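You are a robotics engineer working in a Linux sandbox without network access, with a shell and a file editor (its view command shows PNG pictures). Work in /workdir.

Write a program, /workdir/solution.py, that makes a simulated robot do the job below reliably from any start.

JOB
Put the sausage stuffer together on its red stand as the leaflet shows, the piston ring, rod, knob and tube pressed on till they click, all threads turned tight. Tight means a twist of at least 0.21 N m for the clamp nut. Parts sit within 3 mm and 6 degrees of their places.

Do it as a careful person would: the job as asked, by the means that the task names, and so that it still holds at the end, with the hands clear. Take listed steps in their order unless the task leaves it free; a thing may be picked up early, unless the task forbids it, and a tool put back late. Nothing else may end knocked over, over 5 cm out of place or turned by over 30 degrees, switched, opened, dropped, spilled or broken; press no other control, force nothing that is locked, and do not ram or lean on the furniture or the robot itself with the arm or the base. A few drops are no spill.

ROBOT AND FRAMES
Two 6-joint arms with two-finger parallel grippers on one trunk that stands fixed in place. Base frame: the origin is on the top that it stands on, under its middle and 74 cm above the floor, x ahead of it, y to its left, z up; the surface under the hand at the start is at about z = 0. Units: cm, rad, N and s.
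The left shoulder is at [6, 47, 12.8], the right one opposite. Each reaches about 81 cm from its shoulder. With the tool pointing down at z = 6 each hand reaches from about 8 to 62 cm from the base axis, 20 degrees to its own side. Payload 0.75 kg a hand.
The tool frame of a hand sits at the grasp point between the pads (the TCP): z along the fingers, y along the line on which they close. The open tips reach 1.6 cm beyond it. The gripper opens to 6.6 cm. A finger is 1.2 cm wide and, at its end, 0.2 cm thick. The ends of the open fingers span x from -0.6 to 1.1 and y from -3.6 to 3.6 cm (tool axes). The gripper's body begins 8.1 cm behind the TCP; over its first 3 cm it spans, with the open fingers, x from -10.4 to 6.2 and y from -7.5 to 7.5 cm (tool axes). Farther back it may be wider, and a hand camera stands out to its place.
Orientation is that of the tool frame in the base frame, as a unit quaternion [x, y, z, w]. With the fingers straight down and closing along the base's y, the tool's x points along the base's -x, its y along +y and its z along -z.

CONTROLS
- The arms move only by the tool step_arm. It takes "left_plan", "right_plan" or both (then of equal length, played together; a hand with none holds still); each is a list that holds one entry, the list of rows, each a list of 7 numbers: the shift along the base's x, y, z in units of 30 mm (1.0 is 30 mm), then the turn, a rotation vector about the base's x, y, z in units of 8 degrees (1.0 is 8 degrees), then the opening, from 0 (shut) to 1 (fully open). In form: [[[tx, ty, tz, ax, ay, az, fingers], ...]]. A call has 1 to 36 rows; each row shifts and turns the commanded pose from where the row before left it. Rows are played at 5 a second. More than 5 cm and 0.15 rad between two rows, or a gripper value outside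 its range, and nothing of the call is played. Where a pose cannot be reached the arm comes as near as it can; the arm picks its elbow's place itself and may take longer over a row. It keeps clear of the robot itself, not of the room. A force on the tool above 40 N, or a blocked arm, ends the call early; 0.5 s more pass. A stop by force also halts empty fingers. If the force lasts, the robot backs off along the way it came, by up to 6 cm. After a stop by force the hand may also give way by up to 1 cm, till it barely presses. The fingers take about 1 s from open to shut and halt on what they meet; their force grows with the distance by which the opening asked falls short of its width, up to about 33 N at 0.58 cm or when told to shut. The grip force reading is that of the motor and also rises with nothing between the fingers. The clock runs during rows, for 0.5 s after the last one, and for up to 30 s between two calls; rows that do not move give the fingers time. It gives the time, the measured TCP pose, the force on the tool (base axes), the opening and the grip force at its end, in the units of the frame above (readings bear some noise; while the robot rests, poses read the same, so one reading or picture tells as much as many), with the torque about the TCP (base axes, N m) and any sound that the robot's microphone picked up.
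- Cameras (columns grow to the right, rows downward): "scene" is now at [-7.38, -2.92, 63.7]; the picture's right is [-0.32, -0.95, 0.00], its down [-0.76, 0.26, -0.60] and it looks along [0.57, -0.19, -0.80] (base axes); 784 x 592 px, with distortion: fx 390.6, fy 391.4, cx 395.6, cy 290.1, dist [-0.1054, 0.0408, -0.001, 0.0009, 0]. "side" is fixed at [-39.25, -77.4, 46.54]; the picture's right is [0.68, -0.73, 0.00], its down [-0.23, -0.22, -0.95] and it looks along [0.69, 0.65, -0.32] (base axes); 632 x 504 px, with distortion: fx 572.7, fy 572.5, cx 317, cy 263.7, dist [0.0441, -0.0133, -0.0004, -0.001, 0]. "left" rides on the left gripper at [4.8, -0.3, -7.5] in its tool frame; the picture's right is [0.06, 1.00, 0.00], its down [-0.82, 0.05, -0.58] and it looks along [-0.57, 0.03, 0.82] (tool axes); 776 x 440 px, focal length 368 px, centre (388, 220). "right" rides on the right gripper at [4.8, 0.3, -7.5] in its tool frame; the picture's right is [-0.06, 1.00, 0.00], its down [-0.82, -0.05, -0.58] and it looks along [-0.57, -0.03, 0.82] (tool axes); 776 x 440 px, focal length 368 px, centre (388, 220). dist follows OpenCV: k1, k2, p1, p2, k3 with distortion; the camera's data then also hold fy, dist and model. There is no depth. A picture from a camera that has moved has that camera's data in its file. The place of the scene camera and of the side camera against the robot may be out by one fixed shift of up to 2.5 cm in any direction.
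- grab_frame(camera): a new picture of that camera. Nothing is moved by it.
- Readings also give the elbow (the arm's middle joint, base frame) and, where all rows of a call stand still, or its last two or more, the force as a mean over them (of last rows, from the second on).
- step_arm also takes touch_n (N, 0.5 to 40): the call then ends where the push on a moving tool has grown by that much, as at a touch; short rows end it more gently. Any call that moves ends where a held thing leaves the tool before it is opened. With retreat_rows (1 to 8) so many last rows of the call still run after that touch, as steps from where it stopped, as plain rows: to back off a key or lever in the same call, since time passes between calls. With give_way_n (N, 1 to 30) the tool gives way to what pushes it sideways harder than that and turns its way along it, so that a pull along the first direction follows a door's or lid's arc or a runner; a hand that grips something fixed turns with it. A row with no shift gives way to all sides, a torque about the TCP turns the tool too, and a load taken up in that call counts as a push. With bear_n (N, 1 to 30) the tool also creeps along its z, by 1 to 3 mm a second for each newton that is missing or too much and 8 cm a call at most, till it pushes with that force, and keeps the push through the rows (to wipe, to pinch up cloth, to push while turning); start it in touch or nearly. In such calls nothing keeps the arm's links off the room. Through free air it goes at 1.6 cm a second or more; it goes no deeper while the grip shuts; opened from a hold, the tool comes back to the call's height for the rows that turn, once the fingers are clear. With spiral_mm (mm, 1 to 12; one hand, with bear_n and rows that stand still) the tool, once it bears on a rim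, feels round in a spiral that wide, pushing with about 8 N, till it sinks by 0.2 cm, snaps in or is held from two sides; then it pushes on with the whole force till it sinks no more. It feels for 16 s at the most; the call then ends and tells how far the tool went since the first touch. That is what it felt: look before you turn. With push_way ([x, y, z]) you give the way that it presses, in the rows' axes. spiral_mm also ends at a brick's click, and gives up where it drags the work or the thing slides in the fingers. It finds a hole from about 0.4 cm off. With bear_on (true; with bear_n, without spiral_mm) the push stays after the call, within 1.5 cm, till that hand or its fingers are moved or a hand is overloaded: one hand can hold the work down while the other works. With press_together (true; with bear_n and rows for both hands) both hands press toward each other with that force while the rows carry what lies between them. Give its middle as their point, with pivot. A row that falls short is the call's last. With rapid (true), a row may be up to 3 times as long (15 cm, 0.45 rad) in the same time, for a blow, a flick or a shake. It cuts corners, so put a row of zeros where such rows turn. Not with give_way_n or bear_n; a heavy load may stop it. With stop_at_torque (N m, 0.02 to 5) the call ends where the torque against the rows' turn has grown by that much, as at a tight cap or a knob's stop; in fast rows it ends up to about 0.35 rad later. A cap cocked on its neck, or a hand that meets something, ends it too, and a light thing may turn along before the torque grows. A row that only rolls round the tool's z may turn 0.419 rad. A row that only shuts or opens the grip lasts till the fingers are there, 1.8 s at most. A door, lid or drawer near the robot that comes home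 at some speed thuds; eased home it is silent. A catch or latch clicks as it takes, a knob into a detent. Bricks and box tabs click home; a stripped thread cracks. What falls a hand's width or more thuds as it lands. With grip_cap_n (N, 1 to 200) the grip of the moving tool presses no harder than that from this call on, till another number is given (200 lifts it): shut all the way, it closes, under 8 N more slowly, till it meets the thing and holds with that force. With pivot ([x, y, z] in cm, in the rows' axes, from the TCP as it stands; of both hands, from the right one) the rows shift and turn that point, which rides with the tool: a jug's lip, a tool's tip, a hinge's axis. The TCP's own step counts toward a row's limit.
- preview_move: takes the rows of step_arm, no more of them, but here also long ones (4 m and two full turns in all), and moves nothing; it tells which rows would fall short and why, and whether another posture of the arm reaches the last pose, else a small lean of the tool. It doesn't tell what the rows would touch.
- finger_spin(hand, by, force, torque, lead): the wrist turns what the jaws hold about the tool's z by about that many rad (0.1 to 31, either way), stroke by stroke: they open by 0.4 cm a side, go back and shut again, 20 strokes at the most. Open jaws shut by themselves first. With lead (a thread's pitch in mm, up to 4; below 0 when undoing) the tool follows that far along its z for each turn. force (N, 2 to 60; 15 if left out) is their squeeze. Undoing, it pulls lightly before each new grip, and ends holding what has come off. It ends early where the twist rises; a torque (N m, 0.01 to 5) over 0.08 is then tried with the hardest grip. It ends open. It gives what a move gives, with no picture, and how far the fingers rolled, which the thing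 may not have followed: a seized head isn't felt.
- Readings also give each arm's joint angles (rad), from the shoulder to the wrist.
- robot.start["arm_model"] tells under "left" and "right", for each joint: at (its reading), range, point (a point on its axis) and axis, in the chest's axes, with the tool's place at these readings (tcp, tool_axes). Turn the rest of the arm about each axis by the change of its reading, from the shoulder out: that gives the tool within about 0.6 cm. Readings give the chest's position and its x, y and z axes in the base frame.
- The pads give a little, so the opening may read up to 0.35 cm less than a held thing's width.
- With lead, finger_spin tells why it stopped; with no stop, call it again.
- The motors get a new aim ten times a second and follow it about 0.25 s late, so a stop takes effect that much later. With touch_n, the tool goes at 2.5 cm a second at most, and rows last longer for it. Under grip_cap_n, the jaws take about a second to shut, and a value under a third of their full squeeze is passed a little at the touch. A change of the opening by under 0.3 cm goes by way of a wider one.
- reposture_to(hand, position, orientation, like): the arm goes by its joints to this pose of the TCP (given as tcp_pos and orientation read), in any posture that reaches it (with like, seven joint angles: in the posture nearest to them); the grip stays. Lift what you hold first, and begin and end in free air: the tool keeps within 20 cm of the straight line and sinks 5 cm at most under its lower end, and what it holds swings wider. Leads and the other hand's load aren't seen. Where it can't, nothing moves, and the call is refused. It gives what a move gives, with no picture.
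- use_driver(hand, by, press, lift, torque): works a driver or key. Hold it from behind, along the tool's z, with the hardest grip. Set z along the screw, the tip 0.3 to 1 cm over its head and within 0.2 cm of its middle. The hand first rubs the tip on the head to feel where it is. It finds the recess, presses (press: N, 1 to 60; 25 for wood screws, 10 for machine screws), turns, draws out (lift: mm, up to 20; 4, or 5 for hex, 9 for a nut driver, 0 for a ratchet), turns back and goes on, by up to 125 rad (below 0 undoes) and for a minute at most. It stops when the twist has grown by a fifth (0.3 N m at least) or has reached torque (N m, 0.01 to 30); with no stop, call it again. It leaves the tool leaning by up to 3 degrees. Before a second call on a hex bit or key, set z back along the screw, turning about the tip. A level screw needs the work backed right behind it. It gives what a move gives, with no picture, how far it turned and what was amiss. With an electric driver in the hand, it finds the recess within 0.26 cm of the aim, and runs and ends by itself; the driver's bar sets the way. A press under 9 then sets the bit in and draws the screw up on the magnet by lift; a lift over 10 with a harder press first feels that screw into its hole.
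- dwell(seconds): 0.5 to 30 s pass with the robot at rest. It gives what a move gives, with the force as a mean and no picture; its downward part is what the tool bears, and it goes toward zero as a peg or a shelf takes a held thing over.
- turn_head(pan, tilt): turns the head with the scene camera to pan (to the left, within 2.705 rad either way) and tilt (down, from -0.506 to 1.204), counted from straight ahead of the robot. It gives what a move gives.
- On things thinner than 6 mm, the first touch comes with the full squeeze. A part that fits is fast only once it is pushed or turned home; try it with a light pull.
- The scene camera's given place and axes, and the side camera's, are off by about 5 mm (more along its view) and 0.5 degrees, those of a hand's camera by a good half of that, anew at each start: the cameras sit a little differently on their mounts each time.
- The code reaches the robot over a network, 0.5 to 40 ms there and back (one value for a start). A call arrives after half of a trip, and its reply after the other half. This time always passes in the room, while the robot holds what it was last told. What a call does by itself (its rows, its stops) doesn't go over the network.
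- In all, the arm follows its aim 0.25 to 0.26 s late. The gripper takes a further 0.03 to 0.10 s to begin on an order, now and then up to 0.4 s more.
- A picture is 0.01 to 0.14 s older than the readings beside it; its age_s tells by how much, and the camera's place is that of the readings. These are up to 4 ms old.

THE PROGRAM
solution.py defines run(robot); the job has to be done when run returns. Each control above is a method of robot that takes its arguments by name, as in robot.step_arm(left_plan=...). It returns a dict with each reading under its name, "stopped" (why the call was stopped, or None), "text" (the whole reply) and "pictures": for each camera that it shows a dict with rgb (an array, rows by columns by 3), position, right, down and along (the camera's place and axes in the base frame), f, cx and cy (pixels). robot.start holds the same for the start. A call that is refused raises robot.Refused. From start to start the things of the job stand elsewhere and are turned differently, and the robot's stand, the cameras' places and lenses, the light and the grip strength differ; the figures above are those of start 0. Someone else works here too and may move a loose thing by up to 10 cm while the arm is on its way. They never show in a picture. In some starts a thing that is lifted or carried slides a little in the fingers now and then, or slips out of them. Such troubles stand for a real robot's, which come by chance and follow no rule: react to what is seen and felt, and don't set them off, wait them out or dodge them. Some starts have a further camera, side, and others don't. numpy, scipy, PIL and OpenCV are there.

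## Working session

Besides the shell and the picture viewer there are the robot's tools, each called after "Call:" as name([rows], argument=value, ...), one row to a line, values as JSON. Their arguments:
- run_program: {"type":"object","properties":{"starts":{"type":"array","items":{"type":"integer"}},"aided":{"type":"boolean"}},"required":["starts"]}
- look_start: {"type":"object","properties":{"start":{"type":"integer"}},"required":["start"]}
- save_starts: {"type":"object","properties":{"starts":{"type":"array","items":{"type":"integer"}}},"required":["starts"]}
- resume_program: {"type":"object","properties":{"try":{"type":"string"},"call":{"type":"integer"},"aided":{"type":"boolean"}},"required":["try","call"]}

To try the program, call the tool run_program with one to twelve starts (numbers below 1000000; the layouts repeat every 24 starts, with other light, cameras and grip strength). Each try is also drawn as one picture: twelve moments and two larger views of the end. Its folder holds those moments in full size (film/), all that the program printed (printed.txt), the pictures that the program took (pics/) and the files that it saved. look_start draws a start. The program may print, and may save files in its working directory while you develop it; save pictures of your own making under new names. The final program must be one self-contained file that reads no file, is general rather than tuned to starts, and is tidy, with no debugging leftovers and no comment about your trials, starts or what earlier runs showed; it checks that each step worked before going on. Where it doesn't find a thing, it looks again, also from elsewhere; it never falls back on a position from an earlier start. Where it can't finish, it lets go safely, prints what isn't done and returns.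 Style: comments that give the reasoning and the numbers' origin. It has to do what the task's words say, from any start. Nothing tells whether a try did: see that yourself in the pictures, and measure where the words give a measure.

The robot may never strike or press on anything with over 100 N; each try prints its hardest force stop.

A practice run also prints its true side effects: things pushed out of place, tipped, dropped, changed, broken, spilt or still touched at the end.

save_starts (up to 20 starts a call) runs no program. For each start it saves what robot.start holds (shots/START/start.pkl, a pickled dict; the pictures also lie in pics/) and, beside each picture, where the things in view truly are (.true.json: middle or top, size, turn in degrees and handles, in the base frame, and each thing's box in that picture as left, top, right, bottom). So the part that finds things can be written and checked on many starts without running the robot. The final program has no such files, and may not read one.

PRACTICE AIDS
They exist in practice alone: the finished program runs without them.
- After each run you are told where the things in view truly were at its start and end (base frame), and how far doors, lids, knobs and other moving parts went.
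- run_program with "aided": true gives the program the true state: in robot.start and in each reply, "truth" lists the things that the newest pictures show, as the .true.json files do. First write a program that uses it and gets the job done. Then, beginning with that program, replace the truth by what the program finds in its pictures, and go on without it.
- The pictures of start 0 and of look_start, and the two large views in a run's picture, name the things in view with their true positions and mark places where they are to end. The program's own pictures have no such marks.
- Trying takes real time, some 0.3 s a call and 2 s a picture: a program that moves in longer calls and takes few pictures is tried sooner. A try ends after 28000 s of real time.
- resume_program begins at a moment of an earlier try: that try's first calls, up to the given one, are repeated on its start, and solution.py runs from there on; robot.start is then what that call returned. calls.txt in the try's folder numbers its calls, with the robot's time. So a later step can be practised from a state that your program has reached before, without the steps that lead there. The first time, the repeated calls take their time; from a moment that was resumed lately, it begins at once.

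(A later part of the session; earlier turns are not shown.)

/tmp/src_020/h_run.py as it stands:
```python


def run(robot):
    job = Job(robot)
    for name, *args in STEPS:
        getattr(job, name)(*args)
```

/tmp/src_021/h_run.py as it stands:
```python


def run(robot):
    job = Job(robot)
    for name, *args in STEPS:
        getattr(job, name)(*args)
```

```bash
cd /workdir && wc -l src/*.py dev/wrap.py && cat src/g_job.py | sed -n 1,330p
```

```text
  196 src/a_geo.py
   53 src/b_parts.py
  152 src/c_see.py
  174 src/c_see2.py
   71 src/d_kin.py
   83 src/d_kin2.py
   93 src/e_room.py
  251 src/f_arm.py
  643 src/g_job.py
   14 src/h_run.py
  131 dev/wrap.py
 1861 total
# ---------------------------------------------------------------- the job

# Where a part can be held: the height on its axis that goes between the pads (0.5 cm from
# the fingertips), its width there, and the opening on the way down.
GRIPS = {
    "seal": [(0.65, 5.98, 6.6)],
    "piston": [(2.6, 2.22, 4.2)],
    "ring": [(0.8, 5.17, 6.6)],
    "rod": [(9.5, 1.2, 3.6)],
    "barrel": [(9.5, 6.0, 6.6)],
    "yoke": [(0.85, 3.9, 5.6)],
    "bush": [(1.8, 3.0, 4.6)],
    "nut": [(1.15, 2.88, 4.4)],
    "knob": [(2.15, 4.35, 6.0)],
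    "tube": [(1.0, 3.05, 4.8), (5, 1.7, 3.2), (8, 1.6, 3.2)],
}
# The leans of the fingers against a part's axis (degrees) at which it can be put in: best,
# least and most. The rings go in with the hand upright between the tie rods; the barrel
# must leave its lower end in view; the tube goes on from the side, below the yoke.
LEANS = dict.fromkeys(GRIPS, (0, -50, 50)) | {
    "seal": (0, -5, 5), "ring": (0, -5, 5), "barrel": (20, 15, 60), "tube": (-55, -70, -50)}

# A part that slips goes down by up to 3 cm at once. Only these are long enough to stay held.
SLIP = {"rod": 3, "barrel": 3}

# Views of the stand for calibration, chosen so that every joint takes several angles:
# heading (from the direction in which the arm reaches), lean, sideways lean, TCP height.
STAND_VIEWS = [(0, 0, 0, 28), (0, 15, 0, 36), (0, 25, 0, 27), (0, 10, -25, 27), (-60, 10, 0, 27),
               (-100, -10, 0, 27), (-50, 0, 25, 27), (50, 15, 0, 27), (100, -10, 0, 27), (60, 0, -25, 27)]
# One picture shows some 25 cm of the table, so these cover what the arm reaches: the middle
# first, then the fringe, where a dropped part may roll.
TABLE_SPOTS = [(22, -40), (42, -42), (44, -4), (20, -4), (8, -24), (52, -24), (34, -56), (28, 16)]

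# The least share of a part's outline that has to lie on edges for it to count as seen.
# The clear barrel gives 0.55, the others 0.6 to 1, and an empty place up to 0.4.
SEEN = 0.47
# The twist to read at a tight nut: the 0.21 N m asked for, up to 0.1 of friction in the wrist,
# and a margin. The fingers slip at about 0.5.
TWIST = 0.4
NUT_SEAT, NUT_PITCH = 18.8, 0.125


def bearing(way):
    return np.degrees(np.arctan2(way[1], way[0]))


def kind_of(name):
    return name.split()[0]


def lean_of(held):
    return np.degrees(np.arctan2(-held[0, 2], -held[2, 2]))


def grasps(kind):
    """The ways to hold a part, the handiest first, as (cost, its pose in the tool frame, grip).
    Parts go to the pads' middle, 0.3 cm off the tool's axis; nuts go on the axis."""
    (best, least, most), ways = LEANS[kind], []
    pad, body = shifted(0 if kind == "nut" else 0.3, 0, TIP - 0.5), part_points(kind)
    for (k, grip), lean in itertools.product(enumerate(GRIPS[kind]), range(-135, 136, 5)):
        x, y, z = put(pad @ inv(shifted(z=grip[0]) @ downward(90, lean)), body).T
        if z.min() < -7 or (kind != "yoke" and (np.abs(y) > grip[2] / 2)[(z < TIP) & (np.abs(x) < 1.5)].any()):
            continue  # the part would meet the palm, or a wider stretch of it the fingers
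        beyond = max(least - lean, lean - most, 0)
        cost = 0.2 * k + (2.5 + 0.01 * beyond if beyond else 0.04 * abs(lean - best))
        ways += [(cost, pad @ inv(shifted(z=grip[0]) @ downward(heading, lean)), grip)
                 for heading in range(0, 360, 180 if kind == "yoke" else 15)]
    return sorted(ways, key=lambda way: way[0])


class Job:
    def __init__(self, robot):
        self.robot, self.room = robot, Room()
        self.arm = Arm(robot, "right", self.room)
        self.home = self.arm.q
        self.parts = {}  # name -> pose, loose or fitted, but not while held
        self.last_seen = {}  # name -> place, of parts that have gone from there
        self.pictures = []  # of the table, before anything is moved
        # The part in the hand: (name, pose in the tool frame), that pose as it was gripped,
        # the pictures of it since, and the opening that frees it.
        self.held, self.gripped, self.views, self.opening = None, None, [], None
        self.wants_regrip = False

    @property
    def stand(self):
        return self.arm.calibration.stand

    def note(self, name, T):
        """Record where a part is, or with None that it isn't where it was."""
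        if name in self.parts:
            self.last_seen[name] = self.parts.pop(name)[:2, 3]
        self.room.posts.pop(name, None)
        if T is not None:
            self.parts[name], self.room.posts[name] = T, part_posts(kind_of(name), T)

    def bodies(self, but=()):
        bodies = {name: (SOLIDS[kind_of(name)], T) for name, T in self.parts.items()}
        bodies["stand"] = SOLIDS["stand"], self.stand
        if self.held:
            bodies[self.held[0]] = SOLIDS[kind_of(self.held[0])], self.arm.pose @ self.held[1]
        return [body for name, body in bodies.items() if name not in but]

    # ------------------------------------------------------------ looking round

    def view_of(self, point, turn, height):
        """Tool pose at this height from which `point` shows above the fingers in the picture."""
        camera = turn @ self.arm.mount
        ray = camera[:3, :3] @ [0, -0.2, 1]
        return shifted(*(point - ray * (point[2] - height - camera[2, 3]) / ray[2] - camera[:3, 3])) @ turn

    def overhead(self, point, turn):
        """A picture of `point` from well above, the camera turned by `turn` degrees from the
        arm's way. It comes in a list, which is empty if the arm can't get there."""
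        arm = self.arm
        heading = bearing(point - arm.model.points[0]) + turn
        for lean, height in itertools.product((0, 15, 30, 45), (20, 26, 32)):
            q = arm.model.solve(self.view_of(point, downward(heading, lean), height))
            if q is not None and self.room.arm_gap(arm.model, q, hand_points(arm.OPEN)) > 2:
                arm.travel(q, opening=arm.OPEN)
                return [arm.look()]
        return []

    def spot_from_head(self):
        """The head camera's picture and the stand's rough pose in it; the head turns if need be."""
        for pan in None, -0.6, 0, -0.3:
            if pan is not None:
                self.robot.turn_head(pan=pan, tilt=0.85)
            scene = Picture(self.robot.grab_frame(camera="scene")["pictures"]["scene"])
            scene.table = table_hue([scene])
            if (stand := find_stand(scene)) is not None:
                return scene, stand
        raise Stuck("the stand is nowhere to be seen")

    def calibrate(self):
        arm, frames, readings = self.arm, [], []
        scene, stand = self.spot_from_head()
        # The stand is known to 3 cm so far and the tall loose parts not at all: stay above them.
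        self.room.posts["unknown"] = [(*stand[:2, 3], 40, TIE_ROD_TOP)]
        for heading, lean, sideways, height in STAND_VIEWS:
            turn = downward(bearing(stand[:3, 3] - arm.model.points[0]) + heading, lean) @ turned(x=-sideways)
            q = arm.model.solve(self.view_of(put(stand, 6 * UP), turn, height))
            if q is not None:
                arm.travel(q, opening=arm.OPEN)
                frames.append(arm.frame())
                readings.append(arm.q)
        arm.calibration = Calibration(arm.model, measure_mount(frames, arm.mount, arm.width), stand, [3, 3, 0.2])
        mount = arm.calibration.mount
        pictures = [Picture(f, arm.calibration.camera(q), mount, arm.width) for f, q in zip(frames, readings)]
        arm.table = table_hue(pictures)
        for picture in pictures:
            picture.table = arm.table
        if arm.calibration.begin(pictures, readings) < 0.55:  # a right fit confirms about 0.8
            raise Stuck("the arm could not be calibrated on the stand")
        self.room.add_stand(self.stand)
        T = fit([scene], SOLIDS["stand"], spot_stand(scene, self.stand), spread(1.5, 0.5), (), (6, 4, 3, 2, 2))[0]
        scene.camera = self.stand @ inv(T) @ scene.camera
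        self.pictures = [*pictures, scene]

    def free_cells(self):
        """Cells in which a loose part can lie: not in the robot, the stand, another part or the leaflet."""
        free = CELLS[:, 0] < self.room.leaflet_foot
        for name, posts in self.room.posts.items():
            if name not in ("clutter", "unknown"):
                for x, y, radius, _ in posts:
                    free &= np.hypot(CELLS[:, 0] - x, CELLS[:, 1] - y) > radius - 0.5
        return free

    def find(self, name, pictures, rests, merit):
        found = search(pictures, kind_of(name), rests, self.free_cells(), self.bodies())
        if found and found[0][0] > merit:
            self.note(name, found[0][1])
        return name in self.parts

    def hunt(self, name):
        """Find a part that isn't where it was: first round there, then all over the table.
        The more pictures show nothing better, the fainter a likeness is followed up."""
        kind, pictures = kind_of(name), []
        near = [self.last_seen[name]] if name in self.last_seen else []
        spots = [*itertools.product((0, 70, -70), near), *itertools.product((0, 70), TABLE_SPOTS)]
        rests = resting(kind) + laid_out(kind) * (kind in ("seal", "ring", "rod"))
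        for turn, spot in spots:
            new = self.overhead(np.r_[spot, 0], turn)
            pictures += new
            if new and len(pictures) > 1 and self.find(name, pictures, rests, max(0.5 - 0.025 * len(pictures), 0.25)):
                return
        raise Stuck(f"the {name} is nowhere to be seen")

    def survey(self):
        """Find the leaflet's foot, the parts (the plainest first), and what else covers the table."""
        def bare_table():
            like, weight = plan_view(self.pictures, "table", 0)
            return (like * (weight > 0)).max(0) > 0.3, weight.sum(0) > 0.2

        behind = bare_table()[0][:, np.abs(CELLS_Y - self.stand[1, 3]) < 14].mean(1) < 0.3
        self.room.leaflet_foot = min(CELLS_X[behind & (CELLS_X > self.stand[0, 3] + 7)], default=np.inf) - 0.6
        for spot in TABLE_SPOTS[:4]:
            self.pictures += self.overhead(np.r_[spot, 0], 0)
        names = "barrel", "yoke", "tube", "seal", "ring", "rod", "piston", "knob", "bush", "nut 1", "nut 2"
        missing = [name for name in names if name not in self.parts
                   and not self.find(name, self.pictures, laid_out(kind_of(name)), 0.33)]
        for name in missing:
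            self.hunt(name)
        bare, seen = bare_table()
        free = cv2.erode(self.free_cells().reshape(bare.shape).astype(np.uint8), np.ones((7, 7), np.uint8))
        self.room.posts["clutter"] = [(CELLS_X[2 * i], CELLS_Y[2 * j], 0.3, CLUTTER_TOP)
                                      for i, j in np.argwhere(((free > 0) & ~bare & seen)[::2, ::2])]
        self.pictures = []
        del self.room.posts["unknown"]

    # ------------------------------------------------------------ picking

    def rise(self, name, tool):
        """How far above this tool pose the fingertips are well clear of the part."""
        return 2.5 + self.room.posts[name][0][3] - put(tool, TIP * UP)[2]

    def plan_grasp(self, name):
        """The best way to hold a part where it lies: handy, and well clear of everything."""
        arm, kind, best = self.arm, kind_of(name), (np.inf,)
        poses = [self.parts[name]]
        if kind in SYMMETRIC and abs(poses[0][2, 2]) < 0.5:  # lying, so either end can be its top
            poses.append(poses[0] @ middle_of(kind) @ turned(y=180) @ inv(middle_of(kind)))
        on_rack = put(poses[0], part_points(kind))[:, 2].min() > 0.5
        for (cost, held, grip), T in itertools.product(grasps(kind), poses):
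            tool, points = T @ inv(held), hand_points(grip[2])
            cost += 2 * abs(tool[2, 1])
            if cost >= best[0] or abs(tool[2, 1]) > 0.3 or put(tool, points)[:, 2].min() < 0:
                continue
            q = arm.model.solve(tool)
            clear = max(self.rise(name, tool) + 1, CLUTTER_TOP + 3)
            if q is None or arm.model.solve(shifted(z=clear) @ tool, q) is None:
                continue
            gap = self.room.arm_gap(arm.model, q, points, (name, "clutter"))
            soft = gap if on_rack else self.room.arm_gap(arm.model, q, points, (name,))
            cost += 3 * max(0, 1.5 - gap) ** 2 + 0.7 * np.clip(0.8 - soft, 0, 1.5) + 0.1 * abs(q[5])
            if gap > 0.3 and cost < best[0]:
                best = cost, T, held, grip
        if len(best) == 1:
            raise Stuck(f"the {name} can't be reached")
        return best[1:]

    def pick(self, name):
        arm = self.arm
        if name not in self.parts:
            self.hunt(name)
        T, held, (z, width, opening) = self.plan_grasp(name)
        rise = self.rise(name, T @ inv(held))
        arm.travel(arm.model.solve(shifted(z=rise) @ T @ inv(held)), opening=opening)
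        # Till it is in the hand, any mishap means that the part has to be looked for again.
        self.note(name, None)
        T, share = seek(arm.look(), SOLIDS[kind_of(name)], T, spread([0.45, 0.45, 0.1], [0.3, 0.3, 3]), self.bodies())
        if share < SEEN:
            raise Stuck(f"the {name} has been moved")
        arm.settle(shifted(z=rise - 2) @ T @ inv(held), -UP, 0.12)
        arm.move(T @ inv(held), 0.6)
        arm.grip(0)
        if abs(arm.width - width + 0.15) > 0.45:  # the pads give by about 0.15 cm
            arm.grip(opening)
            raise Stuck(f"the {name} could not be gripped")
        held = inv(arm.pose) @ T
        held[1, 3] -= put(held, z * UP)[1]  # the jaws centre it
        self.held, self.gripped, self.views, self.opening = (name, held), held, [], opening
        arm.withdraw((5 if name == "rod" else 2.5) * UP)

    def plan_rest(self):
        """A free place on the table for the held part, from which it can be picked up as needed:
        upright if the hand allows, else with its top towards the arm."""
        arm, held, kind = self.arm, self.steered, kind_of(self.held[0])
        points, shoulder = hand_points(self.opening), arm.model.points[0]
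        spots = grid(np.arange(14, 46, 3), np.arange(-36, 4, 3), [0])
        spots = spots[np.argsort(np.abs(norm(spots - shoulder, axis=1) - 42))]  # the handiest reach
        for rest in resting(kind)[kind == "tube":] + [EYE]:
            rest = min((rest @ turned(z=spin) for spin in range(0, 360, 3)), key=lambda R: (R @ inv(held))[2, 2])
            if put(rest @ inv(held), points)[:, 2].min() < -0.1:
                continue
            room = min(4, put(rest @ inv(held), HAND_BODY)[:, 2].min() - 0.2)
            for spot, turn in itertools.product(spots, (180, 135, 225, 90, 270, 0)):
                T = shifted(*spot) @ turned(z=bearing(spot - shoulder) + turn) @ rest
                if self.room.gap(put(T, part_points(kind))) < 3:
                    continue
                low, high = (arm.model.solve(shifted(z=z) @ T @ inv(held)) for z in (0, 4))
                if low is not None and high is not None and self.room.arm_gap(arm.model, low, points, ["clutter"]) > room:
                    return T
        return None

    def lay_down(self):
        """Put the held part on the table, if the way it is held allows that."""
        name, arm, T = self.held[0], self.arm, self.plan_rest()
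        if T is not None:
            self.carry_to(shifted(z=4) @ T)
            self.measure_held(arm.look())
            arm.move(T @ inv(self.steered), 0.6, free=False)
            arm.grip(self.opening)
            self.held = None
            self.note(name, T)
            arm.withdraw(self.rise(name, arm.pose) * UP)

    # ------------------------------------------------------------ steering a held part

    @property
    def steered(self):
        """The held part's pose in the tool frame. A ring that has tipped between the pads is taken
        as level: it rights itself as it lands, while a leaning hand would meet the tie rods."""
        name, held = self.held
        if name not in ("seal", "ring"):
            return held
        middle = pose((held @ middle_of(name))[:3, 3])
        return middle @ turned(y=-lean_of(held)) @ inv(middle) @ held

    def measure_held(self, picture):
        """Measure how the part lies in the fingers. It stays put in the pictures while what is
        behind it changes, so all of them are fitted together. Only if that clearly fails is it
        taken to have slid or slipped, or else to have tipped about the line between the pads."""
        (name, held), tool = self.held, self.arm.pose
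        solids, others = SOLIDS[kind_of(name)], self.bodies([name])
        # A short part's tilt hardly shows; it is known better from how it stood on the table.
        tilt = 1 if name in ("rod", "barrel", "yoke", "tube") else 0.15

        def doubt(shift, turn):
            A = carry(put(tool, TIP * UP), (tool @ held)[:3, 3])
            return A @ spread(shift, turn, tool) @ A.T

        def sought(tip, down):
            wide = doubt([0.35, 0.06, 0.45], [tilt, tip, 1.5]) + spread([0, 0, 0.3 * down], 0)
            return seek(picture, solids, shifted(z=-0.8 * down) @ tool @ held, wide, others)

        for view in self.views:
            view.camera = picture.camera
        self.views.append(picture)
        T = fit(self.views, solids, tool @ self.gripped, doubt([0.12, 0.05, 0.15], [tilt, tilt, 1]),
                others, (10, 6, 4, 3, 2, 2), tool @ held)[0]
```

```bash
cd /workdir && cat src/g_job.py | sed -n 331,700p; cat src/h_run.py
```

```text
        share = picture.evidence(solids, T, others, 2)[2]
        slid = max((sought(tilt, down) for down in {0, SLIP.get(name, 0)}), key=lambda found: found[1])
        for loose, better in slid, sought(8, 0):
            # A long part's sides match wherever it is along them, so its slip shows less.
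            if better > share + (0.06 if name in SLIP else 0.14):
                T, share, self.gripped, self.views = loose, better, inv(tool) @ loose, [picture]
        self.held = name, inv(tool) @ T

    def sight_stand(self, picture):
        """The shift from where the model has the stand to where this picture shows it."""
        doubt = self.arm.calibration.play(self.arm.q, self.stand[:3, 3], 0.001)
        T = fit([picture], SOLIDS["stand"], self.stand, doubt, self.bodies(["stand"]), (6, 4, 3, 2, 2))[0]
        return T @ inv(self.stand)

    def room_at(self, goal, hover):
        """The hand's gap when the part is at its goal, and the joints there. There is none if the
        part leans too far in the fingers, or the arm doesn't reach from `hover` cm before the goal.
        The fingertips are meant to be close."""
        arm, points, (name, held) = self.arm, hand_points(self.opening), self.held
        _, least, most = LEANS[kind_of(name)]
        q = arm.model.solve(goal @ inv(self.steered)) if least - 10 < lean_of(held) < most + 10 else None
        if q is None or arm.model.solve(goal @ shifted(z=hover) @ inv(self.steered), q) is None:
            return -np.inf, None
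        between_fingers = [] if name == "tube" else ["rod", "barrel"]
        return self.room.arm_gap(arm.model, q, points[points[:, 2] < -2], ["clutter", *between_fingers]), q

    def carry_to(self, T):
        """Carry the held part to T, with room below for it to slip."""
        name, held = self.held
        load = [put(held @ shifted(z=-down), part_points(kind_of(name))) for down in {0, SLIP.get(name, 0)}]
        self.arm.travel(self.arm.model.solve(T @ inv(self.steered)), load)

    def bring(self, target, hover, release=None):
        """Carry the held part to `hover` cm before its target, turned about its axis so that the
        hand has most room there. Returns the target so turned."""
        name, best = self.held[0], (np.inf, None)
        self.measure_held(self.arm.look())
        self.opening = release or self.opening
        for turn in (0, 180) if name == "yoke" else range(0, 360, 3):
            place = target @ turned(z=turn)
            gap, q = self.room_at(place, hover + 1)
            if gap > 0.3:
                cost = max(0, 1.5 - gap) ** 2 + 0.1 * abs(q[5]) + 2 * (place @ inv(self.steered))[2, 2]
                best = min(best, (cost, place), key=lambda option: option[0])
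        if best[1] is None:
            raise BadGrip(f"the {name} needs another grip")
        self.carry_to(best[1] @ shifted(z=hover))
        self.arm.heard = ""
        return best[1]

    def observe(self, place, onto=None):
        """Measure the held part, the stand, and the loose part that it goes `onto`, from here.
        Returns the goal to steer the part to."""
        picture = self.arm.look()
        self.measure_held(picture)
        if onto and self.check(onto, picture):
            place[:2, 3] = self.parts[onto][:2, 3]
        if self.room_at(place, 0)[0] < 0.05:
            raise Stuck(f"the {self.held[0]} has shifted in the fingers")
        return self.sight_stand(picture) @ place

    def height(self, goal):
        return (inv(goal) @ self.arm.pose @ self.steered)[2, 3]

    def lower(self, goal, height, pace=0.4):
        """Aim the part at this height before its goal. Returns the height that it comes to."""
        self.arm.move(goal @ shifted(z=height) @ inv(self.steered), pace, free=False)
        return self.height(goal)

    def line_up(self, goal, height):
        held = self.steered
        self.arm.settle(goal @ shifted(z=height) @ inv(held), -goal[:3, 2], 0.055, held[:3, 3])

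    def rub(self, goal, height):
        """Bear on a rim and circle. Friction holds the part back, so its circle is a small one."""
        k = np.arange(17)
        circle = 0.3 * np.sin(k * np.pi / 16) * np.array([np.cos(0.9 * k), np.sin(0.9 * k)])
        path = [self.arm.model.solve(goal @ shifted(x, y, height) @ inv(self.steered), self.arm.q) for x, y in circle.T]
        self.arm.follow([q for q in path if q is not None], 1.5, free=False)
        return self.height(goal)

    def enter(self, place, gate, onto=None, rub=False):
        """Get the part past a rim that it meets `gate` cm before its place. If it lands on the
        rim, lift it, measure again and try ever farther to the sides. What it goes `onto` is
        half hidden by then, and is measured again only when it may have been pushed aside."""
        for k in range(14):
            aside = 0.035 * np.sqrt(max(k - 1, 0)) * np.array([np.cos(2.4 * k), np.sin(2.4 * k)])
            goal = self.observe(place, onto if k % 4 == 3 else None) @ shifted(*aside)
            self.line_up(goal, gate + 0.4)
            height = self.lower(goal, gate - 0.85)
            if rub and height > gate - 0.52:
                height = self.rub(goal, gate - 0.85)
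            if height < gate - 0.52 or "snap" in self.arm.heard:
                return goal
            self.lower(goal, gate + 1)
        raise Stuck(f"the {self.held[0]} doesn't go in")

    def seat(self, goal):
        """Set the part down on its seat, with a push of about 5 N, and of 10 if it stays short."""
        if self.lower(goal, -0.3) > 0.2 and self.lower(goal, -0.7) > 0.3:
            raise Stuck(f"the {self.held[0]} doesn't go home")

    def press(self, goal):
        """Push the part home till it clicks, with 30 N at the most. The arm gives 10 to 20 N
        for each cm of overtravel."""
        arm = self.arm
        for depth in np.arange(0.2, 2.1, 0.3):
            if "snap" in arm.heard or arm.force @ goal[:3, 2] > 30:
                break
            self.lower(goal, -depth)
        if "snap" not in arm.heard:
            self.lower(goal, 2.5)
            raise Stuck(f"the {self.held[0]} doesn't click")

    def let_go(self, T, back=4, way=UP):
        """Leave the part at T, draw back and check it. Returns the picture."""
        arm, name = self.arm, self.held[0]
        arm.grip(self.opening)
        self.held = None
        self.note(name, T)
        arm.withdraw(back * way)
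        picture = arm.look()
        if not (self.check(name, picture) or any(
                self.check(name, other) for turn in (0, 70) for other in self.overhead(T[:3, 3], turn))):
            self.note(name, None)
            raise Stuck(f"the {name} isn't in its place")
        return picture

    def check(self, name, picture):
        """Whether the picture shows a fitted part in its place. Its record is set right."""
        fix = self.sight_stand(picture)
        T, share = seek(picture, SOLIDS[kind_of(name)], fix @ self.parts[name],
                        spread([0.15, 0.15, 0.05], 0.3), self.bodies([name]))
        if share > SEEN:
            self.note(name, inv(fix) @ T)
        return share > SEEN

    # ------------------------------------------------------------ the leaflet's steps
    # Heights are those of a part's underside when it is home. A gate is the height above
    # that at which it meets a rim, and follows from the outlines.

    def at(self, z, y=0.0):
        return self.stand @ shifted(0, y, z)

    def over(self, name, z):
        return pose([*self.parts[name][:2, 3], z], self.stand[:3, :3])

    def fit_seal(self):
        """The cup has no room for fingers beside the seal, so it is let in from the rim."""
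        place = self.bring(self.at(4.6), 4.5)
        goal = self.observe(place)
        self.line_up(goal, 2.2)
        self.lower(goal, 1.75)
        self.let_go(place)

    def fit_piston(self):
        place = self.bring(self.at(5.1), 4, 3.4)
        goal = self.observe(place)
        self.line_up(goal, 0.6)
        self.seat(goal)
        self.let_go(place)

    def fit_ring(self):
        place = self.bring(self.over("piston", 6.0), 4, 5.6)
        self.press(self.enter(place, 0.76, "piston"))
        self.check("piston", self.let_go(place))

    def fit_rod(self):
        """The rod then serves as a handle to set the piston back in the cup's middle."""
        place = self.bring(self.over("piston", 6.9), 5.5, 3)
        goal = self.enter(place, 1.55, "piston")
        self.lower(goal, 0)
        self.press(goal)
        middle = pose(self.at(6.9)[:3, 3], place[:3, :3])
        if norm(twist_to(middle, place)[:2]) > 0.12:
            goal, place = goal @ inv(place) @ middle, middle
            self.line_up(goal, 0.4)
            self.seat(goal)
            self.note("piston", self.at(5.1))
        self.check("piston", self.let_go(place))
        self.note("ring", self.over("piston", 6.0))

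    def fit_barrel(self):
        place = self.bring(self.over("piston", 5.1), 18.5)
        goal = self.observe(place)
        self.lower(goal, 12, 1.5)
        self.arm.move(goal @ shifted(z=3.5) @ inv(self.steered))
        self.seat(self.enter(place, 1.6, "rod", rub=True))
        self.let_go(place, 9)

    def fit_yoke(self):
        """It passes the push rod, the tie rods' ends, and the shoulders below their threads."""
        place = self.bring(self.at(17.6) @ turned(z=90), 6.2, 5)
        goal = self.observe(place)
        self.line_up(goal, 4.7)
        self.lower(goal, 3.8)
        self.enter(place, 3.16)
        self.seat(self.enter(place, 1.2, rub=True))
        self.check("rod", self.let_go(place, 6))

    def fit_bush(self):
        """It goes over the rod first, and then takes the rod along to the yoke's hole."""
        place = self.bring(self.over("rod", 17.66), 6.2, 4)
        self.lower(self.enter(place, 4.2, "rod"), 1.9)
        place = pose(self.over("yoke", 17.66)[:3, 3], place[:3, :3])
        self.seat(self.enter(place, 1.14, rub=True))
        self.check("rod", self.let_go(place, 5))

    def fit_nut(self):
        """It slips over the tie rod's end and comes to rest where the thread begins."""
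        place = self.bring(self.at(NUT_SEAT, TIE_ROD_Y * (-1 if self.held[0] == "nut 1" else 1)), 4.5, 3.8)
        self.lower(self.enter(place, 1.96), 0.75)
        self.let_go(place @ shifted(z=0.75))

    def fit_knob(self):
        place = self.bring(self.over("rod", 20.73), 4, 5.4)
        self.press(self.enter(place, 1.17, "rod"))
        self.let_go(place)

    def fit_tube(self):
        place = self.bring(self.stand @ SPOUT @ shifted(z=5.35), 3.2)
        self.press(self.enter(place, 1.2))
        self.let_go(place, 5, -self.arm.pose[:3, 2])

    def mount(self, name):
        if self.held and self.wants_regrip:
            self.lay_down()
        if not self.held:
            self.pick(name)
        getattr(self, "fit_" + kind_of(name))()

    # ------------------------------------------------------------ the nuts' threads

    def upright(self, nut, wrist):
        """Joints for the upright hand round a nut at this point, with the last joint at `wrist`."""
        q = self.arm.model.solve(shifted(*nut) @ shifted(z=0.6 + TIP) @ downward(0))
        if q is None:
            raise Stuck("a nut is out of reach")
        return np.r_[q[:5], wrist]

    def sight_nut(self, name):
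        """Look at a nut from above. Returns the point to steer to, and its height above its seat."""
        arm = self.arm
        arm.grip(3.8)
        arm.travel(self.upright(self.parts[name][:3, 3] + 3 * UP, arm.q[5]))
        picture = arm.look()
        fix = self.sight_stand(picture)
        T, share = seek(picture, SOLIDS["nut"], fix @ self.parts[name], spread([0.05, 0.05, 0.3], 0.2), self.bodies([name]))
        if share < SEEN:
            raise Stuck(f"{name} isn't on its tie rod")
        self.note(name, inv(fix) @ T)
        return T[:3, 3], self.parts[name][2, 3] - NUT_SEAT

    def stroke(self, nut, angle, step, torque):
        """Wind the open hand back, grip the nut and turn it. False if the twist ended the stroke."""
        arm = self.arm
        arm.grip(3.8)
        arm.settle(arm.model.true(self.upright(nut + 0.15 * UP, arm.q[5])), -UP, 0.15)
        arm.grip(3.8)
        arm.roll(2.8 - angle - arm.aim[5], 0.4)  # the wrist ends at 3.1 rad
        arm.grip(0)
        if not 2.5 < arm.width < 3.1:
            raise Stuck("the fingers missed a nut")
        arm.move(shifted(z=-0.15) @ arm.pose, free=False)
        return arm.roll(angle, step, stop_at_torque=torque)

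    def run_down(self, name):
        """Spin a nut down till it is just above the yoke, so that the yoke stays level."""
        nut, height = self.sight_nut(name)
        advance = NUT_PITCH * 5.6 / (2 * np.pi)
        for k in range(round((min(height, 0.8) - 0.15) / advance)):
            if not self.stroke(nut - k * advance * UP, 5.6, 0.4, 0.15):
                break
        if self.sight_nut(name)[1] > 0.4:
            raise Stuck(f"{name} hasn't gone down its thread")

    def tighten(self, name):
        """Turn a nut till the twist rises, and on in small steps till it is enough."""
        arm, nut, twist = self.arm, self.sight_nut(name)[0], 0
        for _ in range(8):
            if twist < TWIST and not self.stroke(nut, 4, 0.12, 0.3):
                for _ in range(8):
                    if twist < TWIST:
                        arm.roll(0.035, 0.04)
                        twist = max(twist, arm.twist)
        if self.sight_nut(name)[1] > 0.3 or twist < TWIST - 0.08:
            raise Stuck(f"{name} doesn't come tight")

    # ------------------------------------------------------------ mishaps

    def leave(self):
        """Put down what is held, and take the open hand back to where it began."""
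        if self.held:
            self.lay_down()
        self.arm.travel(self.home, opening=self.arm.OPEN)
        self.held = None

    def attempt(self, step, *args):
        """Try a step till it works. A part that keeps failing gets a fresh grip."""
        for k in range(8):
            try:
                getattr(self, step)(*args)
                return True
            except Stuck as trouble:
                print(f"{' '.join((step, *args))}: {trouble}")
                self.wants_regrip = isinstance(trouble, BadGrip) or k % 3 == 2
                if isinstance(trouble, Dropped):
                    if self.held:
                        self.last_seen[self.held[0]] = (self.arm.pose @ self.held[1])[:2, 3]
                    self.held, self.arm.opening = None, self.opening
        return False


# One nut alone only rocks the yoke on the barrel, so the first to be tightened is taken twice.
STEPS = [("calibrate",), ("survey",),
         *[("mount", name) for name in ("seal", "piston", "ring", "rod", "barrel", "yoke", "bush")],
         *[(step, name) for name in ("nut 1", "nut 2") for step in ("mount", "run_down")],
         *[("tighten", name) for name in ("nut 2", "nut 1", "nut 2")],
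         ("mount", "knob"), ("mount", "tube")]


def run(robot):
    job = Job(robot)
    left = list(itertools.dropwhile(lambda step: job.attempt(*step), STEPS))
    if not job.attempt("leave"):
        left.append(("leave",))
    print("Not done: " + ", ".join(map(" ".join, left)) if left else "The stuffer is together.")
```

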